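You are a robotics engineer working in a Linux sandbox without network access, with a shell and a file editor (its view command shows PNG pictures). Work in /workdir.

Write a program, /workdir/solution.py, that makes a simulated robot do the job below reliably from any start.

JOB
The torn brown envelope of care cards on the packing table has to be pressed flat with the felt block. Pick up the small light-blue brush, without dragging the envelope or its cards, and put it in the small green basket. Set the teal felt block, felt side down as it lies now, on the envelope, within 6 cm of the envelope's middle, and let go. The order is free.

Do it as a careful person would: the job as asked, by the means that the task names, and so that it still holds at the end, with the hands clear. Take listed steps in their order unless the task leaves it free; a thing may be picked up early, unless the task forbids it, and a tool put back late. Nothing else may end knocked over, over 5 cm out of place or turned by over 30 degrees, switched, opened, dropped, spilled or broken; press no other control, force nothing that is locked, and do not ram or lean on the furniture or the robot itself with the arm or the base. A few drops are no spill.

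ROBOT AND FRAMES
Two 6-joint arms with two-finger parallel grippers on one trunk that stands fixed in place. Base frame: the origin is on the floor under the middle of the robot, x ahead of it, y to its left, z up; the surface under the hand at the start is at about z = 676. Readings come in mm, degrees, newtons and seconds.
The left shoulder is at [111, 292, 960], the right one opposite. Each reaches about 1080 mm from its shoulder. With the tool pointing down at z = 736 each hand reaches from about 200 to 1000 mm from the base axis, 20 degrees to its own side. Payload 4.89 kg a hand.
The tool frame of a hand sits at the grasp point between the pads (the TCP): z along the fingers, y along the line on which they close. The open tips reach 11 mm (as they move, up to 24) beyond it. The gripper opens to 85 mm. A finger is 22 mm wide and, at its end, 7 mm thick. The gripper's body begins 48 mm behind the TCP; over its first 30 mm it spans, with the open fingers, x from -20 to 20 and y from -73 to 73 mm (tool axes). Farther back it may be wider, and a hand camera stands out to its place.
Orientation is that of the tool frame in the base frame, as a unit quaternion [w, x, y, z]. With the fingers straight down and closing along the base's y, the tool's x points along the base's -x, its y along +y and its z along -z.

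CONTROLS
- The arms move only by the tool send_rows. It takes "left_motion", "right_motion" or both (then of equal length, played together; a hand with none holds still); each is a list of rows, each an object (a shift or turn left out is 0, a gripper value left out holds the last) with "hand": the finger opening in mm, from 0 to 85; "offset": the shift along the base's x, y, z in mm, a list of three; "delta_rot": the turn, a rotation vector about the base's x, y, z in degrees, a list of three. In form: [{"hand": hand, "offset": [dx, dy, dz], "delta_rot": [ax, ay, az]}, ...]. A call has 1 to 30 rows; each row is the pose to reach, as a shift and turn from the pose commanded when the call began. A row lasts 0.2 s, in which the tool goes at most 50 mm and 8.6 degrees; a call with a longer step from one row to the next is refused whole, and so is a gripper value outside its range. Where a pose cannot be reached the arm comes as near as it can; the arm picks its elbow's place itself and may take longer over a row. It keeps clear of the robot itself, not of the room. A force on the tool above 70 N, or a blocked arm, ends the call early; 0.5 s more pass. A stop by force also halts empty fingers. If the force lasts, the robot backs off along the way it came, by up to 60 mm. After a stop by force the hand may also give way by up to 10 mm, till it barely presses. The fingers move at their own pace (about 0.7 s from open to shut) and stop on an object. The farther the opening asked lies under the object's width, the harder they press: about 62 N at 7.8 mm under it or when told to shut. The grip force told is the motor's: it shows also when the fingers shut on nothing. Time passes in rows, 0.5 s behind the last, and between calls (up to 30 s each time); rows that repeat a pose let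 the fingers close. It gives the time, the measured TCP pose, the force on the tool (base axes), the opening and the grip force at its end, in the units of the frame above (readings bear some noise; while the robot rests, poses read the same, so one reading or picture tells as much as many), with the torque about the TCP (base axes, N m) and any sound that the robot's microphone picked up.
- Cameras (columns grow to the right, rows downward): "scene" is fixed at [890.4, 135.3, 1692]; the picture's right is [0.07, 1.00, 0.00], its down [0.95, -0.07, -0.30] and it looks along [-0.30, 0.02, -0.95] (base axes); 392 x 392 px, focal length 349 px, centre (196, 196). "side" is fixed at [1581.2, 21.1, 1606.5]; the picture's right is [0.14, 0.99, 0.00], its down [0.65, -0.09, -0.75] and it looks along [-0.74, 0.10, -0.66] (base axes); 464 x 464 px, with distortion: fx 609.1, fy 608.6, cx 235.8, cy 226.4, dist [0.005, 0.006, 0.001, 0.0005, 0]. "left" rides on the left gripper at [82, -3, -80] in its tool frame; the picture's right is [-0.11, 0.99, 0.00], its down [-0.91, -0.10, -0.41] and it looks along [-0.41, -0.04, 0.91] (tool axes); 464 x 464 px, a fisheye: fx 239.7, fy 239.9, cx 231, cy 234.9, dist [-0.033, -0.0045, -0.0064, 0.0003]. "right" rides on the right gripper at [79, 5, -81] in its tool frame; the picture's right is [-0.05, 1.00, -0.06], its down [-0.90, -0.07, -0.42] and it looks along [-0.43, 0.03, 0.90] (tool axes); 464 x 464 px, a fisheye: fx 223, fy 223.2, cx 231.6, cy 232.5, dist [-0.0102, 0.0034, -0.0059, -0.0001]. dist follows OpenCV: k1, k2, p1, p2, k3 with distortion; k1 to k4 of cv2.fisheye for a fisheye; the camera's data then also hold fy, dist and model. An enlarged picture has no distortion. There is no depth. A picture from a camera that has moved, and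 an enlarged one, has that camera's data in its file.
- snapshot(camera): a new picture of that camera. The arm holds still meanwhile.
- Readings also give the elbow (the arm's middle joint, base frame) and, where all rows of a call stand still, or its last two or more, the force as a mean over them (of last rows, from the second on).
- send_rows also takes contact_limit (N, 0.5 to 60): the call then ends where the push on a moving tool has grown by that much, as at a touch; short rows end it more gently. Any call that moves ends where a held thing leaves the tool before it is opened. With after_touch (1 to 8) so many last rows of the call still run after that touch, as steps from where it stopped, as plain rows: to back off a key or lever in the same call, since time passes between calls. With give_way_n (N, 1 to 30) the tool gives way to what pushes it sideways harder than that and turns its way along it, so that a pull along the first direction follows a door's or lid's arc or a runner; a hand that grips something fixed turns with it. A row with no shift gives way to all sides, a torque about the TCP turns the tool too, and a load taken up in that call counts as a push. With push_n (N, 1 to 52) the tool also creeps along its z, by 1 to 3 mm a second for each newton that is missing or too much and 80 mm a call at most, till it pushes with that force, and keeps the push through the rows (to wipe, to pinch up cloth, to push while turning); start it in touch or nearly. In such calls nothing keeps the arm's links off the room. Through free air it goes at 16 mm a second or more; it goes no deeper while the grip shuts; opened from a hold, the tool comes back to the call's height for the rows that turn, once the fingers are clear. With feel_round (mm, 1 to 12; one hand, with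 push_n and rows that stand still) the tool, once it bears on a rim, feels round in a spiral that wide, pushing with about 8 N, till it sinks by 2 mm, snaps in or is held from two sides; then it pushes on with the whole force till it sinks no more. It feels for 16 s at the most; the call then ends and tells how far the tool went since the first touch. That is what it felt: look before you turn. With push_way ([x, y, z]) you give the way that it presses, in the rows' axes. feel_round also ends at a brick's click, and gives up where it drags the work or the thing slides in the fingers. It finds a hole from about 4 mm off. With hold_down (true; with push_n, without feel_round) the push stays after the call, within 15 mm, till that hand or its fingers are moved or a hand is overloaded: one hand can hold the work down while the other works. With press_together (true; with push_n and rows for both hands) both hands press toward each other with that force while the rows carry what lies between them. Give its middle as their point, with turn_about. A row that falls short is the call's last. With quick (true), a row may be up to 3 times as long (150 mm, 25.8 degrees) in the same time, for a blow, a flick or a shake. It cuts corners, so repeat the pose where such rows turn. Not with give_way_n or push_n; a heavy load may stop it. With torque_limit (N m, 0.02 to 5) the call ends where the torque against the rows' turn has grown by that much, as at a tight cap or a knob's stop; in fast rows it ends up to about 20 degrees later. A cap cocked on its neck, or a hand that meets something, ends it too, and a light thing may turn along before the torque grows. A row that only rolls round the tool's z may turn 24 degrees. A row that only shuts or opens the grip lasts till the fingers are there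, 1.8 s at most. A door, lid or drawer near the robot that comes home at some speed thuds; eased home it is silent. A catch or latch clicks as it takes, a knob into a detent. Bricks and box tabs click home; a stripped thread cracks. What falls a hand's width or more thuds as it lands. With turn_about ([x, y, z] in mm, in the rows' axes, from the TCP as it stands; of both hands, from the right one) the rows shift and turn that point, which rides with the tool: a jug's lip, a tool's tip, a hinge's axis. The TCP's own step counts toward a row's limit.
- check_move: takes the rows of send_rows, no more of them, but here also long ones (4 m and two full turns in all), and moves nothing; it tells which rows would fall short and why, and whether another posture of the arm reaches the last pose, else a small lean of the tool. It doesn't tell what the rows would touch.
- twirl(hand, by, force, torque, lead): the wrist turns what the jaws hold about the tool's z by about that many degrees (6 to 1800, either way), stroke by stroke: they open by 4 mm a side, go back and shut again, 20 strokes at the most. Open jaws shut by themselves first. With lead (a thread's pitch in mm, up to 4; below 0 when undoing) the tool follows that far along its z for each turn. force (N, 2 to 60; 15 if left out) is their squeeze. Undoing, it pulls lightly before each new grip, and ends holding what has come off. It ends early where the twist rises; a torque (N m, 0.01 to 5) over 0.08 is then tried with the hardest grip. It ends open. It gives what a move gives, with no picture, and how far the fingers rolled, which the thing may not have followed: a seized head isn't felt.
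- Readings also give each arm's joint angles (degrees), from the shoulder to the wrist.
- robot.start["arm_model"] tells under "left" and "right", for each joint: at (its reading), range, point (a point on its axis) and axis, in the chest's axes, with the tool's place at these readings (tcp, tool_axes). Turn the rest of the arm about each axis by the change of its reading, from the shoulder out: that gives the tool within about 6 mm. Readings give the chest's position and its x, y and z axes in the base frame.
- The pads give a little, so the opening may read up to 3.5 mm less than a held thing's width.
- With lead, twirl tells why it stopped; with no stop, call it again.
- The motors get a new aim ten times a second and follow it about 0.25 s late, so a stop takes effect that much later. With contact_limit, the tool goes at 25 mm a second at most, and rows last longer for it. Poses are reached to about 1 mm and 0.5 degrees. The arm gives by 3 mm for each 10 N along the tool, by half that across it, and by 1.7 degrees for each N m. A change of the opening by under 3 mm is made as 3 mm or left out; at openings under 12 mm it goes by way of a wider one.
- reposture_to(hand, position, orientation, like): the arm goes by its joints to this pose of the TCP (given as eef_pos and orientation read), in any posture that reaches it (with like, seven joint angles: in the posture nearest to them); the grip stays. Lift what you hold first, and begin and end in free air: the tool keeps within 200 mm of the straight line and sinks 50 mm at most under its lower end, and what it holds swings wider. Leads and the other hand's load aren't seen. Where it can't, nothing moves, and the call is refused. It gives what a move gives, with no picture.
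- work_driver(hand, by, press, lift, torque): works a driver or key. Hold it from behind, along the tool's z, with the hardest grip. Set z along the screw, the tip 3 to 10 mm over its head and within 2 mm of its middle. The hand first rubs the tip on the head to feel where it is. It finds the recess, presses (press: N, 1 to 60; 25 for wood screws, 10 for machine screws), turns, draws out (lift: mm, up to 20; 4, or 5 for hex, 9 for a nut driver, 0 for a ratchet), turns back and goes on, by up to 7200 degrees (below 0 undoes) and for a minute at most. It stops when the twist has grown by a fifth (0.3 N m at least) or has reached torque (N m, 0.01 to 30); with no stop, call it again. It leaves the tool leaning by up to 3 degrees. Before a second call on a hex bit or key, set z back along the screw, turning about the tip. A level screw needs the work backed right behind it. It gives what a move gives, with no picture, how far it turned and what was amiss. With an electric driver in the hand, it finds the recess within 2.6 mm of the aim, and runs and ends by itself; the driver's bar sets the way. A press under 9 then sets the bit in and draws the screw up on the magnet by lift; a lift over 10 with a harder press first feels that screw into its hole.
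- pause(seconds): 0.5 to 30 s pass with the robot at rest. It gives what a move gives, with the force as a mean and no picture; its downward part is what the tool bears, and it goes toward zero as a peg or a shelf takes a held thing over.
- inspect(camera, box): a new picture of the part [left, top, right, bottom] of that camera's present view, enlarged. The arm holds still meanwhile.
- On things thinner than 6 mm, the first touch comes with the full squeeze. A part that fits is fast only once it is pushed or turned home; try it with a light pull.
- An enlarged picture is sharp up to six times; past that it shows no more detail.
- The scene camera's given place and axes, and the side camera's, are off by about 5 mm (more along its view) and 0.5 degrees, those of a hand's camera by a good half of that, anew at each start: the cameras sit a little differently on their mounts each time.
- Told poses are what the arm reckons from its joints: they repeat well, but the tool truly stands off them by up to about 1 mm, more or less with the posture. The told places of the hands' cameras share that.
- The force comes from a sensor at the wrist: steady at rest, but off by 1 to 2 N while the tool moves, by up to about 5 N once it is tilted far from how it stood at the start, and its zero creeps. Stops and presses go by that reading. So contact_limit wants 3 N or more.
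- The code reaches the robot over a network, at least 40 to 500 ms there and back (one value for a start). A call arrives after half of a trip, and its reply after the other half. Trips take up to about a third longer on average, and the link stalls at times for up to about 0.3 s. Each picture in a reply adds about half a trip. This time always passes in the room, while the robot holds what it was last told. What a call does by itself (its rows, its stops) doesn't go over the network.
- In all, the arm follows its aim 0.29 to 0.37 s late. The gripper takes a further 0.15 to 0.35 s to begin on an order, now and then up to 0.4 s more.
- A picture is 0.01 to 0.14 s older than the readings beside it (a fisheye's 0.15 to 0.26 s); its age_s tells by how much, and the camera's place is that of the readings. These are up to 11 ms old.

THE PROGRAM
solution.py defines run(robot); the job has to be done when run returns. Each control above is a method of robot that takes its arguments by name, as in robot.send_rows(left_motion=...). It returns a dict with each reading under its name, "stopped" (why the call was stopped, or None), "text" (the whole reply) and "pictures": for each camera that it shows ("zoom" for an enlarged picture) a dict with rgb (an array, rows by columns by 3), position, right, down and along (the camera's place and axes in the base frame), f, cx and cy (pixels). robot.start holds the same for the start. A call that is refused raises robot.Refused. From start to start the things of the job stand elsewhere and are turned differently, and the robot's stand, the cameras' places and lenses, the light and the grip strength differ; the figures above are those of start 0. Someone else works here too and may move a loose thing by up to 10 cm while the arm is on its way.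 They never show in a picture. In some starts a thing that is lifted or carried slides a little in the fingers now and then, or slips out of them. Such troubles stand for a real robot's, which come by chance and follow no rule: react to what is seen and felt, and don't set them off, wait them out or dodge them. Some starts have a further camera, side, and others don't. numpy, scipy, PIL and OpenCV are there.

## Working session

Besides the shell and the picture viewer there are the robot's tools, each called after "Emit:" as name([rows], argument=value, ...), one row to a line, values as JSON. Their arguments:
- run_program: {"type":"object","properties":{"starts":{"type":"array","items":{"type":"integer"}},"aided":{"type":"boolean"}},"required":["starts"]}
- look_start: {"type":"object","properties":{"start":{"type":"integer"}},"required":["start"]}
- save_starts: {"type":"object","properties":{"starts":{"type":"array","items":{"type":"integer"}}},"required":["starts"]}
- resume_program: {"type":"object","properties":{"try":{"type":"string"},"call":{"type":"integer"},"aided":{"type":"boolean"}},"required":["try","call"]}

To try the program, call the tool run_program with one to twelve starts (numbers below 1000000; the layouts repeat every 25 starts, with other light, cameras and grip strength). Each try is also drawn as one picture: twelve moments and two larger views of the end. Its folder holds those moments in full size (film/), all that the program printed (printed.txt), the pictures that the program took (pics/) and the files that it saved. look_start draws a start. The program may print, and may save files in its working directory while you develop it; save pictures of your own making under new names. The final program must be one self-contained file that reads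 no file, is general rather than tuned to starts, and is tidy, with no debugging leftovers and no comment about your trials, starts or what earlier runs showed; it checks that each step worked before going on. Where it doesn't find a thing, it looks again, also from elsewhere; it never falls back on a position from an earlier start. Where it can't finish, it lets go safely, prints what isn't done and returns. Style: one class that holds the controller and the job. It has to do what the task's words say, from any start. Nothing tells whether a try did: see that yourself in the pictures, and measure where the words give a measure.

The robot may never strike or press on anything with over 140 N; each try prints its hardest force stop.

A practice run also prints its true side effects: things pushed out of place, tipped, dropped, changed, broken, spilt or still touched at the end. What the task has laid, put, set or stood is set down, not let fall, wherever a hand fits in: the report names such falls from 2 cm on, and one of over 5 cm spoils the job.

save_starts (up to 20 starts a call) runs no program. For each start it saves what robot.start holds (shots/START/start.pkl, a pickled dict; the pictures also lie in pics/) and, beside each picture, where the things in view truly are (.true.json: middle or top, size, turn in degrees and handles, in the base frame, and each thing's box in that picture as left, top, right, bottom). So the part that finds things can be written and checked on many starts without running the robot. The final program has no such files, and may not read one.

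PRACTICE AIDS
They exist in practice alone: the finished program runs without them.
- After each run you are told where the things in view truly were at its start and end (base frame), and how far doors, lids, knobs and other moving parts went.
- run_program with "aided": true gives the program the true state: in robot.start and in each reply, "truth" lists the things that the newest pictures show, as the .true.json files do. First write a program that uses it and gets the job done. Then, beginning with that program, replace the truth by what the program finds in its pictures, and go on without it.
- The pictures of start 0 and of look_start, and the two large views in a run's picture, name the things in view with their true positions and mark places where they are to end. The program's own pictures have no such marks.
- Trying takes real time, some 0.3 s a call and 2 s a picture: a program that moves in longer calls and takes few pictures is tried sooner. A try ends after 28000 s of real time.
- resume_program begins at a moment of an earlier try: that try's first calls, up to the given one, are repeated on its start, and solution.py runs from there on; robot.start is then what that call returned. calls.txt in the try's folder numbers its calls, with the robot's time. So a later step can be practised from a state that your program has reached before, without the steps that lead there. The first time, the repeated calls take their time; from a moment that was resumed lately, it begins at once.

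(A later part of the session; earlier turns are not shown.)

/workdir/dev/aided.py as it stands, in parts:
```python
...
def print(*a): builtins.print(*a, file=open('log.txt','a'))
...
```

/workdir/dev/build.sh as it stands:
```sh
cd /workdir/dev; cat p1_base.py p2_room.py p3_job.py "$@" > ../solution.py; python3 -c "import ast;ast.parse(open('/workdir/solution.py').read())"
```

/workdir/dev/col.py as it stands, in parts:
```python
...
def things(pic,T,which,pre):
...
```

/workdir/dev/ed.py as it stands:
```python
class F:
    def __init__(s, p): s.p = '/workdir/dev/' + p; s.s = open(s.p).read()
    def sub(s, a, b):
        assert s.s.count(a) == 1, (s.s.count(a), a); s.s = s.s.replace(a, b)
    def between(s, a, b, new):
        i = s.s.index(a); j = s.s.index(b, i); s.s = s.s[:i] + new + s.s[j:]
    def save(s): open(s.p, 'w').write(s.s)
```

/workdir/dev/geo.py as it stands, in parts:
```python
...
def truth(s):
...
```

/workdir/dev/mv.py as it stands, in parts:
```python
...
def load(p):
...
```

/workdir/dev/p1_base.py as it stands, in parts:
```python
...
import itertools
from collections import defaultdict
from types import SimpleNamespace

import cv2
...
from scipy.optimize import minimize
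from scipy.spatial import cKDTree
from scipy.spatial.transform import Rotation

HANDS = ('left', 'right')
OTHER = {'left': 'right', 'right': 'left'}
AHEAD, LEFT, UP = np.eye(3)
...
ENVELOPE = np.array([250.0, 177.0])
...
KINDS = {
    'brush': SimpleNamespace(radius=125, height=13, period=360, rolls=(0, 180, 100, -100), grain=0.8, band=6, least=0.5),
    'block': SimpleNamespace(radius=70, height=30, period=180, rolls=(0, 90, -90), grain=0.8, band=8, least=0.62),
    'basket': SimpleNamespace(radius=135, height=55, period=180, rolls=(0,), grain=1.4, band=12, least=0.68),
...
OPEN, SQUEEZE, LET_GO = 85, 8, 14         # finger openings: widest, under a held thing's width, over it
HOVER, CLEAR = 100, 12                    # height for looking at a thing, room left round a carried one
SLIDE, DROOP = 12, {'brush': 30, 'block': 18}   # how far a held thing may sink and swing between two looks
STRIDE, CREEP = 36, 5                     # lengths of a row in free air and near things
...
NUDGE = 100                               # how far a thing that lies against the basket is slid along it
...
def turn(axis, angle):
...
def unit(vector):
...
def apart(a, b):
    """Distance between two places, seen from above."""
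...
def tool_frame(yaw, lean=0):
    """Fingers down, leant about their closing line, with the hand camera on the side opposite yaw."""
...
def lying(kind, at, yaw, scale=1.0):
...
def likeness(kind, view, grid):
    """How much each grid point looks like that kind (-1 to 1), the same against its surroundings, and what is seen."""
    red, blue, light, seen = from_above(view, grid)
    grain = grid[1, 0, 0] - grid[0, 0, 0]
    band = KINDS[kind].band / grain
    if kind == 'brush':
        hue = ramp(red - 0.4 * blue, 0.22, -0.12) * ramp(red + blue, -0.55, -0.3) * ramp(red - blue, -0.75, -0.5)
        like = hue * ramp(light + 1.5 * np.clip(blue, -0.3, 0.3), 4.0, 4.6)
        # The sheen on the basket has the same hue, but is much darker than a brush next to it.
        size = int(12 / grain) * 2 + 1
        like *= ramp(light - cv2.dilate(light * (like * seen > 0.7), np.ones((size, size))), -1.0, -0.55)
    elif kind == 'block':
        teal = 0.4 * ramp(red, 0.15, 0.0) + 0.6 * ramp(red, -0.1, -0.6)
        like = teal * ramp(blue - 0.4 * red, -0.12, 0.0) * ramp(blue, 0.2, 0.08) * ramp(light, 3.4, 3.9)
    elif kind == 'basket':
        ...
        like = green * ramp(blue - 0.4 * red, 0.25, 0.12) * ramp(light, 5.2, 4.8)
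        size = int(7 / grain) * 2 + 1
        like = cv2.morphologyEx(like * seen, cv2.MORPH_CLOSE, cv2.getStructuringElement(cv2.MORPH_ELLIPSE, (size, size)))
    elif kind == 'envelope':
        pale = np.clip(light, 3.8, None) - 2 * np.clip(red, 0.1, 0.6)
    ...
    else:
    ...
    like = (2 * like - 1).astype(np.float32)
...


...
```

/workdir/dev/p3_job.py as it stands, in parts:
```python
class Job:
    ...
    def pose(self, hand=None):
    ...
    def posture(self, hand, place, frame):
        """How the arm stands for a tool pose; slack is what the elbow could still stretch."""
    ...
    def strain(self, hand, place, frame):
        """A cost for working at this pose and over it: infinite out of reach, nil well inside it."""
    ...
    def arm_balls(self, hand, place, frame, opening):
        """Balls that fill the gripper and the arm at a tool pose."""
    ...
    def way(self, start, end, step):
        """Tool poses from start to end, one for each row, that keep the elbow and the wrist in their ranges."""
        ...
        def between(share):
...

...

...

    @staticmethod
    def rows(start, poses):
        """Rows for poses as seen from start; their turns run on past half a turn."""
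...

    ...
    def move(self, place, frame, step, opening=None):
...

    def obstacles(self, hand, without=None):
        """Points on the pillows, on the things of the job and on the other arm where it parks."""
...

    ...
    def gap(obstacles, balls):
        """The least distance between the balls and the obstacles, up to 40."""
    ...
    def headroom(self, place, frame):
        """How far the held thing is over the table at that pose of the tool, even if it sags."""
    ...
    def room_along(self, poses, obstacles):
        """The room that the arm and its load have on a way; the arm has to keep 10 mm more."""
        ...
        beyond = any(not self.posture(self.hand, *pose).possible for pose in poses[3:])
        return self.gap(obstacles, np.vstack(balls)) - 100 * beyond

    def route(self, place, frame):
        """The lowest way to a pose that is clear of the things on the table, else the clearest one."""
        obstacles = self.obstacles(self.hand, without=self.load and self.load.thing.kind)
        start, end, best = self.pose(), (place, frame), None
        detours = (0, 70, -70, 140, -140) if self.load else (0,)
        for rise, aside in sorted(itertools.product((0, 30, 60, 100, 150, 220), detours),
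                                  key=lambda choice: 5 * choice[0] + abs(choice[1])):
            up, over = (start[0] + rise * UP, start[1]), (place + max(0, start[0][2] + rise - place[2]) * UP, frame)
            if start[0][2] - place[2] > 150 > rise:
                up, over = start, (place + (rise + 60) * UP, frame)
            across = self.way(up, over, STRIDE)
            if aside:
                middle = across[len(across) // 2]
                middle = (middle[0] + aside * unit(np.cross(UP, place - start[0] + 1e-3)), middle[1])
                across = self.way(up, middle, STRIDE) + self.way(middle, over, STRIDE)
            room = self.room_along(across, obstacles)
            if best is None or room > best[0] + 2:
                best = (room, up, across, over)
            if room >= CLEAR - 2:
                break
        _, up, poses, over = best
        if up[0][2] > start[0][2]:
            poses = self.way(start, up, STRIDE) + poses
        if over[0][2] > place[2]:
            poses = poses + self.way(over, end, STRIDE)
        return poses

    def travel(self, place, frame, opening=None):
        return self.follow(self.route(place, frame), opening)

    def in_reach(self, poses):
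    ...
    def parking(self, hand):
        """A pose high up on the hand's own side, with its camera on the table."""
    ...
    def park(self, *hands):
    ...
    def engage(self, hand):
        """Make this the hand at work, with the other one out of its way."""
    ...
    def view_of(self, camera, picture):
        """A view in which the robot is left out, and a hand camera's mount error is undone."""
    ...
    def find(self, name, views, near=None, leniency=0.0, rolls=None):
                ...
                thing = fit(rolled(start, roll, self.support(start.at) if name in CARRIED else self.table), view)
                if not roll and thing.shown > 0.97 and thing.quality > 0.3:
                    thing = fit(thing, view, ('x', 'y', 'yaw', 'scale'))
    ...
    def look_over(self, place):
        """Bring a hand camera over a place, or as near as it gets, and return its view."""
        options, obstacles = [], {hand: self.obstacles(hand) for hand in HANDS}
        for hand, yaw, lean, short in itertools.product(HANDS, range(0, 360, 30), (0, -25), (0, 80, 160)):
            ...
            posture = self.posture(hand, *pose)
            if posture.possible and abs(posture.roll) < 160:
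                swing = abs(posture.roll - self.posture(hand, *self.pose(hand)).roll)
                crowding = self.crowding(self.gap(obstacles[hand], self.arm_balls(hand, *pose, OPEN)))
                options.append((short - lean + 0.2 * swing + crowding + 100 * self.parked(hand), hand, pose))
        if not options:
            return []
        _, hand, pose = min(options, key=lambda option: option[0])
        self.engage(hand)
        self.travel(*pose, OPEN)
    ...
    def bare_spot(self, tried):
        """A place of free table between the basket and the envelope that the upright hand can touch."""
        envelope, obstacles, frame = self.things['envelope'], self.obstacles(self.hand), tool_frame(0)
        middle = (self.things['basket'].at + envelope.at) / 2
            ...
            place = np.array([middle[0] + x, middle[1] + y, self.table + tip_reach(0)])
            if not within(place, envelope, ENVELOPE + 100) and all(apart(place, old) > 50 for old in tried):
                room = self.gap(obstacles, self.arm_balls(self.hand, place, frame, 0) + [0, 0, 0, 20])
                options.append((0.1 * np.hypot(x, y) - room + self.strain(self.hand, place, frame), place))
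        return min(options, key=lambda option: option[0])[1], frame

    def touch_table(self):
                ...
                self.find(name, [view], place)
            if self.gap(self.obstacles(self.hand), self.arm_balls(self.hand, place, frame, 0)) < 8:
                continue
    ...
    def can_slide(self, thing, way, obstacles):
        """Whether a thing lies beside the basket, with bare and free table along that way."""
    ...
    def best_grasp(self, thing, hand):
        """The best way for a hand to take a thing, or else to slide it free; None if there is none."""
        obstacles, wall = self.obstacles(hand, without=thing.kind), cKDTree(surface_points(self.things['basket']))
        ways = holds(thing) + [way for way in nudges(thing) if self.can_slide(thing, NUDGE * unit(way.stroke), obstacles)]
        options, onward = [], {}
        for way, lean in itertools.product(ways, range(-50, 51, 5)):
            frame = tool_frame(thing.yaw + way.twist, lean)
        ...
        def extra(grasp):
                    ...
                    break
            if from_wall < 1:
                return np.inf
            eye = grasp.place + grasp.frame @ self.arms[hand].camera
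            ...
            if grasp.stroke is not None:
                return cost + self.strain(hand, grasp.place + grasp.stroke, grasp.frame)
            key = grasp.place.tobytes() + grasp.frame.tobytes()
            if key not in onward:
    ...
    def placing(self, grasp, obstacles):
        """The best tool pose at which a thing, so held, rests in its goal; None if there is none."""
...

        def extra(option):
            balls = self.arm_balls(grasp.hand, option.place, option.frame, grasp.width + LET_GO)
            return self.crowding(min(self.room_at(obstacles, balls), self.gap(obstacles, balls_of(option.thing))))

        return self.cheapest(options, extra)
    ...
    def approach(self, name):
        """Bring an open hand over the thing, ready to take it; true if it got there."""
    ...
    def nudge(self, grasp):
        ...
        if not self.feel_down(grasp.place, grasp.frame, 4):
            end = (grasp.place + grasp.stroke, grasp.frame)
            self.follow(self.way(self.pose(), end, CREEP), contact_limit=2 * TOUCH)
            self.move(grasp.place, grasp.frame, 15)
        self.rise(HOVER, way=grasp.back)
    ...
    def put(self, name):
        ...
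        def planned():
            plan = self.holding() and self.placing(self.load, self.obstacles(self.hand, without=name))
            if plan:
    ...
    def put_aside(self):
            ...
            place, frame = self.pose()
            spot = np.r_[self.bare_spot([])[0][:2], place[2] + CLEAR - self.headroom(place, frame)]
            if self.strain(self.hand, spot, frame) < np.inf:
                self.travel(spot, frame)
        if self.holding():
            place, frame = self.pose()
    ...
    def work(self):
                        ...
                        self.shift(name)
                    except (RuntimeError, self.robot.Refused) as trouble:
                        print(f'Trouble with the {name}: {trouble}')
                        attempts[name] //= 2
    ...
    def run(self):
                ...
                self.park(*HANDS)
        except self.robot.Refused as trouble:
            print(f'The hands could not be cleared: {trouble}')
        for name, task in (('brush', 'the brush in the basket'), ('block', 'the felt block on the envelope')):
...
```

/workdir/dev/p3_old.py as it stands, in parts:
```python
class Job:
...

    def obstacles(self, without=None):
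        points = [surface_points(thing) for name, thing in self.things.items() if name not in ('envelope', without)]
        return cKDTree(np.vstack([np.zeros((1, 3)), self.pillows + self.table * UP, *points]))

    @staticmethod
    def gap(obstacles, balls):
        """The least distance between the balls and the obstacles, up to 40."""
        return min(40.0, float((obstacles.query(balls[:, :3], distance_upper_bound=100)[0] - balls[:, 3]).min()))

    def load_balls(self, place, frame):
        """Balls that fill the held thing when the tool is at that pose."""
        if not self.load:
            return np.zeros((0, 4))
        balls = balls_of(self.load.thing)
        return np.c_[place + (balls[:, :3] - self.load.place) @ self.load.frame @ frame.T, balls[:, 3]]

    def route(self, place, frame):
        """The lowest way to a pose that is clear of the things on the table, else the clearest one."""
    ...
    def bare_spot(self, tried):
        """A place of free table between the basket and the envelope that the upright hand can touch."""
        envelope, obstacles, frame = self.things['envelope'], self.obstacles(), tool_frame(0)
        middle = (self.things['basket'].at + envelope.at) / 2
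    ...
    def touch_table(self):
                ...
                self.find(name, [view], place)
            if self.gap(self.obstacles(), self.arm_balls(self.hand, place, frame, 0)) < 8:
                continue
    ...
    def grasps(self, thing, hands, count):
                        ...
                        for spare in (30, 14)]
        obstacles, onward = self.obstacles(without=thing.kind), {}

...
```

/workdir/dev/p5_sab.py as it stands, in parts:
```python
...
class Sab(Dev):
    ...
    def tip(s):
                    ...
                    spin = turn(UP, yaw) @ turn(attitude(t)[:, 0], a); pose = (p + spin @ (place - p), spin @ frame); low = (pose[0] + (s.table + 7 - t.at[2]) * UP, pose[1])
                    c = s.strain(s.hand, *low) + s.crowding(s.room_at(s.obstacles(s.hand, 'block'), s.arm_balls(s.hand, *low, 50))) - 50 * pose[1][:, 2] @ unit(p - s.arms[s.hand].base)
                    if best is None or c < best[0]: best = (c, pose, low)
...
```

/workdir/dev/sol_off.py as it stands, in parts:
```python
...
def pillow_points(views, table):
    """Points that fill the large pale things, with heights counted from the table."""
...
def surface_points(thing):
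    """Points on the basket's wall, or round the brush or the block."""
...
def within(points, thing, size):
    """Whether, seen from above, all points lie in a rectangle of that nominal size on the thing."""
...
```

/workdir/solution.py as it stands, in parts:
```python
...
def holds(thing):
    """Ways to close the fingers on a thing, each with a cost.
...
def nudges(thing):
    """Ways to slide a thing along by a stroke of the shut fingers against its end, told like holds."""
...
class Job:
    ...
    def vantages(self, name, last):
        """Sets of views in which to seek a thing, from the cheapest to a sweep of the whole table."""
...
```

```bash
cd /workdir/dev; cp p3_job.py p3_v3.py; grep -n "obstacles(" p3_job.py; cat > e.py <<'E'
from ed import F
f=F('p1_base.py')
f.sub("from scipy.spatial import cKDTree\n","from scipy.spatial import cKDTree\nfrom scipy.spatial.distance import cdist\n")
f.sub("SLIDE, DROOP =","ARM_GAP = 50                              # room that the arms keep between them\nSLIDE, DROOP =")
f.save()
f=F('p3_job.py')
f.between("    def obstacles(self, hand, without=None):","    @staticmethod\n    def gap(",'''    def obstacles(self, without=None):
        """Points on the pillows and on the things of the job."""
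        points = [surface_points(thing) for name, thing in self.things.items() if name not in ('envelope', without)]
        return cKDTree(np.vstack([self.pillows + self.table * UP, *points]))

    def arm_gap(self, hand, poses, other_pose):
        """The least distance between an arm at these tool poses and the other arm at its own."""
        own = np.vstack([self.arm_balls(hand, *pose, OPEN) for pose in poses])
        other = self.arm_balls(OTHER[hand], *other_pose, OPEN)
        return float((cdist(own[:, :3], other[:, :3]) - own[:, 3:] - other[:, 3]).min())

    def clashes(self, hand, place, frame):
        """Whether, at this pose or over it, the arm comes too near the other one where that parks."""
        poses = [(place + rise * UP, frame) for rise in np.linspace(0, 1.5 * HOVER, 4)]
        return self.arm_gap(hand, poses, self.parking(OTHER[hand])) < ARM_GAP + 15

''')
f.between("    def route(self, place, frame):","    def travel(",'''    def route(self, place, frame):
        """Of the ways to a pose that keep off the other arm, the lowest that is clear of the things, else the clearest."""
        obstacles = self.obstacles(without=self.load and self.load.thing.kind)
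        start, end, other, best = self.pose(), (place, frame), self.pose(OTHER[self.hand]), None
        least_gap = min(ARM_GAP, self.arm_gap(self.hand, [start], other) - 5)
        for rise, aside in sorted(itertools.product((0, 30, 60, 100, 150, 220), (0, 70, -70, 140, -140)),
                                  key=lambda choice: 5 * choice[0] + (1 if self.load else 10) * abs(choice[1])):
            up, over = (start[0] + rise * UP, start[1]), (place + max(0, start[0][2] + rise - place[2]) * UP, frame)
            if start[0][2] - place[2] > 150 > rise:
                up, over = start, (place + (rise + 60) * UP, frame)
            across = self.way(up, over, STRIDE)
            if aside:
                middle = across[len(across) // 2]
                middle = (middle[0] + aside * unit(np.cross(UP, place - start[0] + 1e-3)), middle[1])
                across = self.way(up, middle, STRIDE) + self.way(middle, over, STRIDE)
            room = self.room_along(across, obstacles)
            if (best is None or room > best[0] + 2) and self.arm_gap(self.hand, across, other) > least_gap:
                best = (room, up, across, over)
            if best and best[0] >= CLEAR - 2:
                break
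        if not best:
            raise RuntimeError('the other arm is in the way')
        _, up, poses, over = best
        if up[0][2] > start[0][2]:
            poses = self.way(start, up, STRIDE) + poses
        if over[0][2] > place[2]:
            poses = poses + self.way(over, end, STRIDE)
        return poses

''')
f.sub("thing.shown > 0.97 and","thing.shown > (0.97 if known else 0.8) and")
f.sub("options, obstacles = [], {hand: self.obstacles(hand) for hand in HANDS}","options, obstacles = [], self.obstacles()")
f.sub("if posture.possible and abs(posture.roll) < 160:","if posture.possible and abs(posture.roll) < 160 and not self.clashes(hand, *pose):")
f.sub("self.gap(obstacles[hand], ","self.gap(obstacles, ")
f.sub("self.things['envelope'], self.obstacles(self.hand), tool_frame(0)","self.things['envelope'], self.obstacles(), tool_frame(0)")
f.sub("""            if not within(place, envelope, ENVELOPE + 100) and all(apart(place, old) > 50 for old in tried):
""","""            taken = within(place, envelope, ENVELOPE + 100) or any(apart(place, old) < 50 for old in tried)
            if not taken and not self.clashes(self.hand, place, frame):
""")
f.sub("""        return min(options, key=lambda option: option[0])[1], frame
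""","""        if not options:
            raise RuntimeError('there is no free spot on the table')
        return min(options, key=lambda option: option[0])[1], frame
""")
f.sub("self.gap(self.obstacles(self.hand), self.arm_balls","self.gap(self.obstacles(), self.arm_balls")
f.sub("self.obstacles(hand, without=thing.kind)","self.obstacles(without=thing.kind)")
f.sub("self.obstacles(self.hand, without=name)","self.obstacles(without=name)")
f.sub("            if from_wall < 1:\n","            if from_wall < 1 or self.clashes(hand, grasp.place, grasp.frame):\n")
f.sub("""                return cost + self.strain(hand, grasp.place + grasp.stroke, grasp.frame)
""","""                end = (grasp.place + grasp.stroke, grasp.frame)
                return np.inf if self.clashes(hand, *end) else cost + self.strain(hand, *end)
""")
f.sub("""        def extra(option):
""","""        def extra(option):
            if self.clashes(grasp.hand, option.place, option.frame):
                return np.inf
""")
f.save()
f=F('p5_sab.py'); f.sub("s.obstacles(s.hand, 'block')","s.obstacles('block')"); f.save()
E
python3 e.py; grep -n "obstacles(" p3_job.py; sh build.sh; cat geo.py | head -40; python3 -c "
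from scipy.spatial import cKDTree; import numpy as np
t=cKDTree(np.zeros((0,3))); print(t.query(np.ones((2,3)),distance_upper_bound=100))"
```

```text
153:    def obstacles(self, hand, without=None):
193:        obstacles = self.obstacles(self.hand, without=self.load and self.load.thing.kind)
328:        options, obstacles = [], {hand: self.obstacles(hand) for hand in HANDS}
400:        envelope, obstacles, frame = self.things['envelope'], self.obstacles(self.hand), tool_frame(0)
422:            if self.gap(self.obstacles(self.hand), self.arm_balls(self.hand, place, frame, 0)) < 8:
477:        obstacles, wall = self.obstacles(hand, without=thing.kind), cKDTree(surface_points(self.things['basket']))
662:            plan = self.holding() and self.placing(self.load, self.obstacles(self.hand, without=name))
153:    def obstacles(self, without=None):
203:        obstacles = self.obstacles(without=self.load and self.load.thing.kind)
340:        options, obstacles = [], self.obstacles()
412:        envelope, obstacles, frame = self.things['envelope'], self.obstacles(), tool_frame(0)
437:            if self.gap(self.obstacles(), self.arm_balls(self.hand, place, frame, 0)) < 8:
492:        obstacles, wall = self.obstacles(without=thing.kind), cKDTree(surface_points(self.things['basket']))
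680:            plan = self.holding() and self.placing(self.load, self.obstacles(without=name))
import numpy as np, cv2, json, glob, pickle
def project(pic, pts):
    v = np.asarray(pts, float) - pic['position']
    x, y, z = v @ pic['right'], v @ pic['down'], v @ pic['along']
    if pic.get('model') == 'fisheye':
        r = np.maximum(np.hypot(x, y), 1e-9); t = np.arctan2(r, z)
        k = pic['dist']; s = t * (1 + t**2 * (k[0] + t**2 * (k[1] + t**2 * (k[2] + t**2 * k[3])))) / r
        ok = t < 1.0
    else:
        ok = z > 1; s = 1 / np.maximum(z, 1)
        if 'dist' in pic:
            r2 = np.minimum((x*x+y*y)*s*s,1); k=pic['dist']; s = s*(1+k[0]*r2+k[1]*r2*r2)
    uv = np.stack([pic['f']*x*s+pic['cx'], pic.get('fy',pic['f'])*y*s+pic['cy']], -1)-0.5
    h,w=pic['rgb'].shape[:2]
    return uv, ok&(uv[...,0]>0)&(uv[...,0]<w-1)&(uv[...,1]>0)&(uv[...,1]<h-1)
def ortho(pic,x0,x1,y0,y1,res,z,img=None):
    X,Y=np.meshgrid(np.arange(x0,x1,res),np.arange(y0,y1,res),indexing='ij')
    uv,ok=project(pic,np.stack([X,Y,np.full(X.shape,z)],-1))
    return cv2.remap(pic['rgb'] if img is None else img,uv.astype(np.float32),None,cv2.INTER_LINEAR),ok
def truth(s):
    T={}
    for f in glob.glob(f'/workdir/shots/{s}/pics/*.true.json'):
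        for t in json.load(open(f))['things']:
            if 'top' not in t: T[t['name'].split()[-1]]=t
    return T
def start(s): return pickle.load(open(f'/workdir/shots/{s}/start.pkl','rb'))
(array([inf, inf]), array([0, 0]))
```

```bash
cd /workdir/dev; python3 -c "
from geo import *
print(truth(0))" | cut -c1-1500; cat > kin.py <<'E'
import sys; sys.path.insert(0,'/workdir')
import numpy as np, geo, solution as S, multiprocessing as mp
from types import SimpleNamespace as NS
from scipy.spatial.transform import Rotation
class K(S.Job):
    least=1e9; room=1e9
    def follow(s,poses,opening=None,**k):
        s.least=min(s.least,s.arm_gap(s.hand,poses,s.pose(S.OTHER[s.hand])))
        p,f=poses[-1];x,y,z,w=Rotation.from_matrix(f).as_quat()
        s.now[s.hand+'_eef_pos']=p;s.now[s.hand+'_orientation']=[w,x,y,z];s.now[s.hand+'_joint angles']=[0]*6+[s.posture(s.hand,p,f).roll];return True
    def in_reach(s,poses): return True
def one(a):
    n,k=a;T=geo.truth(n);d=geo.start(n);rng=np.random.default_rng(n*100+k);j=K(NS(start=d));z=T['block']['foot_top_z'][0];j.table=z
    j.pillows=S.pillow_points([j.view_of(*i) for i in d['pictures'].items()],z)
    mv=rng.choice(['block','basket','brush','block','envelope'])
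    for name in ('basket','envelope','block','brush'):
        t=T[name];yaw=t.get('turn',t.get('turned',0)) or 0;at=np.r_[t['middle'][:2],z].astype(float)
        if name=='brush': at-=42*S.turn(S.UP,yaw)[:,0]
        if k and name==mv: at+=rng.uniform(60,100)*S.turn(S.UP,rng.uniform(0,360) if name in('block','basket') else rng.uniform(90,270))[:,0]
        if k and name=='block': yaw=rng.uniform(0,180)
        j.things[name]=S.lying(name,at,yaw)
    out=[]
    try:
        if k==1:
            for x in (-190,170):
                for y in (0,300,-300):
                    j.look=lambda *a:None
                    if not j.look_over(np.array([690+x,y,z])): out.append('NOVIEW')
        g={h:j.best_grasp(j.things['brush'],h) for h in S.HANDS};j.engage(min(S.HANDS,key=lambda h:g[h].cost if g[h] else np.inf))
        p,f=j.bare_spot([]);j.travel(p+90*S.UP,f)
        for name in ('brush','block'):
            j.approach(name);g=j.best_grasp(j.things[name],j.hand);out.append(f'{j.hand[0]}{g.cost:.0f}');j.move(g.place,g.frame,10);j.load=g;j.rise(60)
            pl=j.placing(g,j.obstacles(name));j.travel(pl.place+(130 if name=='brush' else 50)*S.UP,pl.frame);j.move(pl.place,pl.frame,10);j.load=None;j.things[name]=pl.thing;j.rise(130)
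            if k==2 :
                j.look=lambda *a:None
                if not j.look_over(pl.thing.at): out.append('NOVIEW')
        j.park(*S.HANDS)
    except RuntimeError as e: out.append('ERR '+str(e)+' '+mv+str({n:t.at.round().tolist()[:2]+[round(t.yaw)] for n,t in j.things.items()}))
    return n,k,round(j.least),out
if __name__=='__main__':
    R=mp.Pool().map(one,[(n,k) for n in range(25) if geo.truth(n) for k in range(12)])
    print(len(R),sorted(r[2] for r in R)[:20])
    for r in R:
        if r[1]==0 or any(o.startswith(('ERR','NOV')) or (o[1:].isdigit() and int(o[1:])>110) for o in r[3]): print(*r)
E
nproc; time OMP_NUM_THREADS=1 python3 kin.py
```

```text
{'brush': {'name': 'small blue brush', 'centre': [940.0, 124.0, 694.0], 'size': [123.0, 39.0, 39.0], 'yaw': 21.0, 'tilt': 1, 'foot_top_z': [673.0, 715.0], 'box': [96, 335, 122, 357]}, 'block': {'name': 'teal felt block', 'centre': [494.0, 358.0, 692.0], 'size': [93.0, 34.0, 32.0], 'yaw': -68.0, 'tilt': 0, 'foot_top_z': [676.0, 708.0], 'box': [117, 128, 185, 183]}, 'envelope': {'name': 'torn brown envelope', 'centre': [890.0, 172.0, 678.0], 'corners': [[785.0, 240.0, 677.0], [791.0, 82.0, 676.0], [1020.0, 95.0, 676.0], [1009.0, 266.0, 676.0]], 'top_z': 683.0, 'box': [82, 302, 175, 371]}, 'pillow': {'name': 'bare quilted pillow', 'centre': [712.0, 546.0, 722.0], 'corners': [[566.0, 774.0, 714.0], [574.0, 313.0, 714.0], [859.0, 318.0, 719.0], [851.0, 779.0, 720.0]], 'top_z': 790.0, 'box': [128, 164, 412, 348]}, 'basket': {'name': 'small green basket', 'centre': [594.0, -55.0, 703.0], 'size': [171.0, 135.0, 54.0], 'yaw': 92.0, 'tilt': 0, 'foot_top_z': [676.0, 730.0], 'box': [-13, 210, 44, 285]}}
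2multiprocessing.pool.RemoteTraceback: 
"""
Traceback (most recent call last):
  File "/workdir/dev/kin.py", line 17, in one
    t=T[name];yaw=t.get('turn',t.get('turned',0)) or 0;at=np.r_[t['middle'][:2],z].astype(float)
                                                                ~^^^^^^^^^^
KeyError: 'middle'
"""

The above exception was the direct cause of the following exception:

Traceback (most recent call last):
  File "/workdir/dev/kin.py", line 41, in <module>
    R=mp.Pool().map(one,[(n,k) for n in range(25) if geo.truth(n) for k in range(12)])
KeyError: 'middle'

real	0m0.566s
user	0m0.629s
sys	0m0.116s
```

```bash
cd /workdir/dev; sed -i "s/t.get('turn',t.get('turned',0))/t.get('yaw',0)/; s/t\['middle'\]/t['centre']/" kin.py; time OMP_NUM_THREADS=1 timeout 570 python3 kin.py
```

```text
288 [61, 62, 66, 67, 67, 67, 68, 68, 68, 68, 68, 69, 69, 70, 70, 71, 71, 73, 74, 77]
0 0 195 ['l12', 'l5']
1 0 193 ['l22', 'l8']
2 0 199 ['l19', 'l1']
3 0 254 ['l60', 'l29']
4 0 176 ['l34', 'l14']
5 0 247 ['r30', 'r18']
5 11 146 ['r30', 'r170']
6 0 130 ['l15', 'l1']
7 0 183 ['r37', 'r24']
8 0 91 ['l7', 'l11']
9 0 110 ['l35', 'l12']
10 0 122 ['l25', 'l12']
11 0 93 ['l12', 'l9']
12 0 236 ['l7', 'l1']
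13 0 67 ['r13', 'r8']
14 0 181 ['l20', 'l14']
15 0 164 ['r57', 'r39']
16 0 312 ['r12', 'r8']
17 0 276 ['r15', 'r6']
18 0 256 ['r22', 'r10']
19 0 71 ['l7', 'r25']
20 0 106 ['l12', 'l7']
21 0 169 ['l29', 'l18']
23 0 276 ['r22', 'r13']
24 0 176 ['l25', 'l3']
real	9m7.482s
user	16m50.513s
sys	0m1.541s
```

```bash
cd /workdir/dev; cat > p8_sab.py <<'E'


# ======== stress test (not part of the final program): no side camera, and a full sweep of the table
class Sab(Dev):
    def __init__(s, robot):
        super().__init__(robot)
        s.fixed_cameras = ['scene']; robot.start['pictures'].pop('side', None)
    def survey(s):
        super().survey()
        for views in s.vantages('block', s.things['block'].at): pass
def run(robot): Sab(robot).run()
E
sh build.sh p4_log.py p8_sab.py; grep -c clashes ../solution.py
```

```text
6
```

Emit:
run_program(starts=[365,308,312,318,319])

```text
start 365: the program ran to its end; ended at 188 s after 81 calls; force stops 0; side effects: none; picture: runs/022_start365/film.png
truly, at the start (base frame, mm): small blue brush middle [1031.0, -50.0, 776.0], turned 17.0 degrees; small green basket top [631.0, -221.0, 763.0], turned 88.0 degrees; teal felt block middle [536.0, 120.0, 777.0], turned 174.0 degrees; torn brown envelope middle [980.0, 7.0, 759.0]; small green basket middle [631.0, -221.0, 788.0], turned 88.0 degrees; bare quilted pillow middle [810.0, 440.0, 810.0]
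truly, at the end (base frame, mm): small blue brush middle [634.0, -213.0, 780.0], turned 72.0 degrees; small green basket top [631.0, -221.0, 763.0], turned 88.0 degrees; teal felt block middle [981.0, 3.0, 780.0], turned 30.0 degrees; torn brown envelope middle [980.0, 7.0, 759.0]; small green basket middle [631.0, -221.0, 788.0], turned 88.0 degrees
truly, parts that move: tape roller turns from 0 (shut) to 360 (open) degrees: 0 at the start, 0 to 0 on the way, 0 at the end; tape drum turns from 0 (shut) to 360 (open) degrees: 0 at the start, 0 to 0 on the way, 0 at the end
The block slipped out of the fingers.
Done: the brush in the basket.
Done: the felt block on the envelope.

start 308: the program ran to its end; ended at 200 s after 82 calls; force stops 0; side effects: none; picture: runs/022_start308/film.png
truly, at the start (base frame, mm): small blue brush middle [873.0, 6.0, 715.0], turned 16.0 degrees; small green basket top [507.0, -144.0, 702.0], turned 87.0 degrees; teal felt block middle [437.0, 255.0, 714.0], turned 35.0 degrees; torn brown envelope middle [828.0, 59.0, 700.0]; bare quilted pillow middle [681.0, 454.0, 745.0]; small green basket middle [507.0, -144.0, 726.0], turned 87.0 degrees
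truly, at the end (base frame, mm): small blue brush middle [515.0, -152.0, 720.0], turned -66.0 degrees; small green basket top [507.0, -144.0, 702.0], turned 87.0 degrees; teal felt block middle [831.0, 60.0, 717.0], turned 13.0 degrees; torn brown envelope middle [828.0, 59.0, 699.0]; bare quilted pillow middle [681.0, 454.0, 745.0]; small green basket middle [507.0, -144.0, 726.0], turned 87.0 degrees
truly, parts that move: tape roller turns from 0 (shut) to 360 (open) degrees: -0 at the start, -0 to -0 on the way, -0 at the end; tape drum turns from 0 (shut) to 360 (open) degrees: -0 at the start, -0 to -0 on the way, -0 at the end
The block slipped out of the fingers.
Done: the brush in the basket.
Done: the felt block on the envelope.

start 312: the program ran to its end; ended at 163 s after 68 calls; force stops 0; side effects: none; picture: runs/022_start312/film.png
truly, at the start (base frame, mm): small blue brush middle [930.0, 130.0, 744.0], turned 26.0 degrees; small green basket top [579.0, -91.0, 729.0], turned 97.0 degrees; teal felt block middle [699.0, 257.0, 743.0], turned 81.0 degrees; torn brown envelope middle [873.0, 176.0, 727.0]; bare quilted pillow middle [649.0, 556.0, 774.0]; small green basket middle [579.0, -91.0, 753.0], turned 97.0 degrees
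truly, at the end (base frame, mm): small blue brush middle [583.0, -81.0, 748.0], turned 66.0 degrees; small green basket top [580.0, -91.0, 729.0], turned 97.0 degrees; teal felt block middle [878.0, 178.0, 747.0], turned 82.0 degrees; torn brown envelope middle [873.0, 176.0, 726.0]; lint roller middle [489.0, -588.0, 748.0], turned 144.0 degrees; bare quilted pillow middle [649.0, 556.0, 774.0]
truly, parts that move: tape roller turns from 0 (shut) to 360 (open) degrees: -0 at the start, -0 to -0 on the way, -0 at the end; tape drum turns from 0 (shut) to 360 (open) degrees: -0 at the start, -0 to -0 on the way, -0 at the end
Done: the brush in the basket.
Done: the felt block on the envelope.

start 318: the program ran to its end; ended at 162 s after 70 calls; force stops 0; side effects: none; picture: runs/022_start318/film.png
truly, at the start (base frame, mm): small blue brush middle [950.0, -121.0, 782.0], turned 14.0 degrees; small green basket top [538.0, -271.0, 768.0], turned 84.0 degrees; teal felt block middle [459.0, -32.0, 780.0], turned -131.0 degrees; torn brown envelope middle [901.0, -60.0, 765.0]; small green basket middle [538.0, -271.0, 794.0], turned 84.0 degrees; bare quilted pillow middle [755.0, 385.0, 816.0]
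truly, at the end (base frame, mm): small blue brush middle [539.0, -271.0, 786.0], turned 69.0 degrees; small green basket top [538.0, -271.0, 768.0], turned 84.0 degrees; teal felt block middle [905.0, -68.0, 783.0], turned -135.0 degrees; torn brown envelope middle [901.0, -60.0, 765.0]; small green basket middle [538.0, -271.0, 794.0], turned 84.0 degrees; bare quilted pillow middle [755.0, 385.0, 816.0]
truly, parts that move: tape roller turns from 0 (shut) to 360 (open) degrees: 0 at the start, 0 to 0 on the way, 0 at the end; tape drum turns from 0 (shut) to 360 (open) degrees: 0 at the start, 0 to 0 on the way, 0 at the end
Done: the brush in the basket.
Done: the felt block on the envelope.

start 319: the program ran to its end; ended at 189 s after 70 calls; force stops 0; side effects: none; picture: runs/022_start319/film.png
truly, at the start (base frame, mm): small blue brush middle [879.0, 122.0, 711.0], turned 24.0 degrees; small green basket top [531.0, -77.0, 699.0], turned 94.0 degrees; teal felt block middle [286.0, 272.0, 711.0], turned 46.0 degrees; torn brown envelope middle [825.0, 170.0, 697.0]; small green basket middle [531.0, -77.0, 722.0], turned 94.0 degrees; bare quilted pillow middle [624.0, 546.0, 743.0]; care card middle [841.0, 184.0, 698.0], its own corners [[921.0, 148.0, 697.0], [901.0, 247.0, 697.0], [761.0, 219.0, 697.0], [780.0, 120.0, 696.0]], 100% lying open; care card middle [846.0, 185.0, 698.0], its own corners [[926.0, 148.0, 697.0], [908.0, 247.0, 696.0], [767.0, 223.0, 696.0], [784.0, 124.0, 696.0]], 100% lying open; care card middle [849.0, 188.0, 697.0], its own corners [[926.0, 147.0, 695.0], [913.0, 247.0, 695.0], [771.0, 229.0, 695.0], [784.0, 129.0, 695.0]], 100% lying open
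truly, at the end (base frame, mm): small blue brush middle [538.0, -83.0, 715.0], turned -56.0 degrees; small green basket top [531.0, -77.0, 699.0], turned 94.0 degrees; teal felt block middle [837.0, 165.0, 714.0], turned 20.0 degrees; torn brown envelope middle [825.0, 170.0, 696.0]; lint roller middle [357.0, -502.0, 719.0], turned 61.0 degrees; bare quilted pillow middle [624.0, 546.0, 743.0]; clear tape roll middle [624.0, -517.0, 717.0], turned 114.0 degrees
truly, parts that move: tape roller turns from 0 (shut) to 360 (open) degrees: -0 at the start, -0 to -0 on the way, 0 at the end; tape drum turns from 0 (shut) to 360 (open) degrees: -0 at the start, -0 to -0 on the way, 0 at the end
Done: the brush in the basket.
Done: the felt block on the envelope.
```

```bash
cd /workdir/dev; python3 sm.py 022; sed -n 3p ../runs/022_start365/log.txt; grep -h "^  grasp" ../runs/022_start*/log.txt | awk '{print $(NF)}' | sort -n | tail -3; grep -h "stopped\|heard" ../runs/022_start*/log.txt | grep -v touch | cut -c1-200
sh build.sh; cd ..; wc -l solution.py; awk 'length>120{print FILENAME": "FNR": "length}' solution.py
python3 - <<'E'
import ast,re
s=open('/workdir/solution.py').read(); t=ast.parse(s)
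names=set()
for n in ast.walk(t):
    if isinstance(n,(ast.FunctionDef,ast.ClassDef)): names.add(n.name)
    if isinstance(n,ast.Name) and isinstance(n.ctx,ast.Store): names.add(n.id)
    if isinstance(n,ast.alias): names.add(n.asname or n.name)
    if isinstance(n,ast.arg): names.add(n.arg)
print('used once:',[n for n in names if len(re.findall(r'\b'+re.escape(n)+r'\b',s))<2])
for f in ast.walk(t):
    if isinstance(f,ast.FunctionDef):
        st={n.id for n in ast.walk(f) if isinstance(n,ast.Name) and isinstance(n.ctx,ast.Store)}|{a.arg for a in f.args.args}
        ld={n.id for n in ast.walk(f) if isinstance(n,ast.Name) and isinstance(n.ctx,ast.Load)}
        if st-ld-{'_'}: print(f.name,st-ld-{'_'})
print(re.findall(r'.*(?:open\(|pickle|truth|log\(\'|trial|earlier run).*',s))
E
```

```text
308 NOSIDE LOOK_OVER LOOK_OVER LOOK_OVER LOOK_OVER LOOK_OVER LOOK_OVER LOOK_OVER cal0.73 [l c7 z19 L0 T-90] low1.8 [l c10 z6 L0 T180] SLIP [l c10 z6 L0 T-180] low0.6 qb 0.73
312 NOSIDE LOOK_OVER LOOK_OVER LOOK_OVER LOOK_OVER LOOK_OVER LOOK_OVER LOOK_OVER cal0.71 [l c11 z21 L0 T-90] low1.5 [l c1 z7 L0 T0] low0.9 qb 0.65
318 NOSIDE LOOK_OVER LOOK_OVER LOOK_OVER LOOK_OVER LOOK_OVER LOOK_OVER LOOK_OVER cal0.5 [r c20 z20 L5 T-135] low-1.7 [r c12 z6 L10 T-180] low1.1 qb 0.62
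319 NOSIDE LOOK_OVER LOOK_OVER LOOK_OVER LOOK_OVER LOOK_OVER LOOK_OVER LOOK_OVER cal0.63 [l c7 z18 L0 T-90] low1.5 [r c35 z6 L15 T0] low0.5 qb 0.76
365 NOSIDE LOOK_OVER LOOK_OVER LOOK_OVER LOOK_OVER LOOK_OVER LOOK_OVER LOOK_OVER cal0.8 [r c52 z19 L30 T-150] low1.7 [r c41 z6 L30 T-180] SLIP [r c41 z6 L30 T180] low5.8 qb 0.72
  find envelope ['01scene', '02right', '03left'] far envelope [990.8, 6.3, 764.0] yaw -1 roll 0 sc 1.06 q 0.74 sh 0.93
0.5s
0.7s
0.7s
    146.6 left 30 [446.2, 251.6, 825.2] w 30.0 0.0 stopped in row 7 (left hand): the held thing left the tool; the commanded pose is now the measured one
    137.4 right 25 [614.5, 126.2, 826.5] w 29.1 0.1 stopped in row 6 (right hand): the held thing left the tool; the commanded pose is now the measured one
1209 solution.py
solution.py: 35: 121
solution.py: 225: 121
solution.py: 622: 123
solution.py: 913: 122
used once: ['__init__']
[]
```

```bash
cd /workdir/dev; for n in 35 225 622 913; do sed -n ${n}p ../solution.py; done; cat > e.py <<'E'
from ed import F
f=F('p1_base.py')
f.sub("from collections import defaultdict\n","from collections import defaultdict\nfrom contextlib import suppress\n")
f.sub("rolls=(0, 180, 100, -100), grain=0.8, band=6, least=0.5),","rolls=(0, 180, 100, -100),\n                             grain=0.8, band=6, least=0.5),")
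f.sub("""        size = int(7 / grain) * 2 + 1
        like = cv2.morphologyEx(like * seen, cv2.MORPH_CLOSE, cv2.getStructuringElement(cv2.MORPH_ELLIPSE, (size, size)))
""","""        disc = cv2.getStructuringElement(cv2.MORPH_ELLIPSE, (int(7 / grain) * 2 + 1,) * 2)
        like = cv2.morphologyEx(like * seen, cv2.MORPH_CLOSE, disc)
""")
f.save()
f=F('p3_job.py')
f.sub('"""Of the ways to a pose that keep off the other arm, the lowest that is clear of the things, else the clearest."""','"""A way to a pose that keeps off the other arm: the lowest that clears the things, else the clearest."""')
f.sub("""        ways = holds(thing) + [way for way in nudges(thing) if self.can_slide(thing, NUDGE * unit(way.stroke), obstacles)]
""","""        slides = [way for way in nudges(thing) if self.can_slide(thing, NUDGE * unit(way.stroke), obstacles)]
""")
f.sub("itertools.product(ways, range(-50, 51, 5))","itertools.product(holds(thing) + slides, range(-50, 51, 5))")
f.sub("""            spot = np.r_[self.bare_spot([])[0][:2], place[2] + CLEAR - self.headroom(place, frame)]
            if self.strain(self.hand, spot, frame) < np.inf:
                self.travel(spot, frame)
""","""            with suppress(RuntimeError):
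                spot = np.r_[self.bare_spot([])[0][:2], place[2] + CLEAR - self.headroom(place, frame)]
                if self.strain(self.hand, spot, frame) < np.inf and not self.clashes(self.hand, spot, frame):
                    self.travel(spot, frame)
""")
f.sub("        except self.robot.Refused as trouble:\n","        except (RuntimeError, self.robot.Refused) as trouble:\n")
f.save()
E
python3 e.py; sh build.sh; awk 'length>120' ../solution.py; grep -c "Dev\|pickle\|Sab" ../solution.py; tail -25 ../solution.py; md5sum ../solution.py
```

```text
    'brush': SimpleNamespace(radius=125, height=13, period=360, rolls=(0, 180, 100, -100), grain=0.8, band=6, least=0.5),
        like = cv2.morphologyEx(like * seen, cv2.MORPH_CLOSE, cv2.getStructuringElement(cv2.MORPH_ELLIPSE, (size, size)))
        """Of the ways to a pose that keep off the other arm, the lowest that is clear of the things, else the clearest."""
        ways = holds(thing) + [way for way in nudges(thing) if self.can_slide(thing, NUDGE * unit(way.stroke), obstacles)]
0
                    except (RuntimeError, self.robot.Refused) as trouble:
                        print(f'Trouble with the {name}: {trouble}')
                        attempts[name] //= 2
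                        if self.load:
                            self.put_aside()
            self.review()

    def run(self):
        try:
            self.work()
        except (RuntimeError, self.robot.Refused) as trouble:
            print(f'Stopping: {trouble}')
        try:
            if self.load:
                self.put_aside()
            if self.table:
                self.park(*HANDS)
        except (RuntimeError, self.robot.Refused) as trouble:
            print(f'The hands could not be cleared: {trouble}')
        for name, task in (('brush', 'the brush in the basket'), ('block', 'the felt block on the envelope')):
            print(f"{'Done' if name in self.done else 'Not done'}: {task}.")


def run(robot):
    Job(robot).run()
10d29dc178fc93d9c903e515e3db3aed  ../solution.py
```

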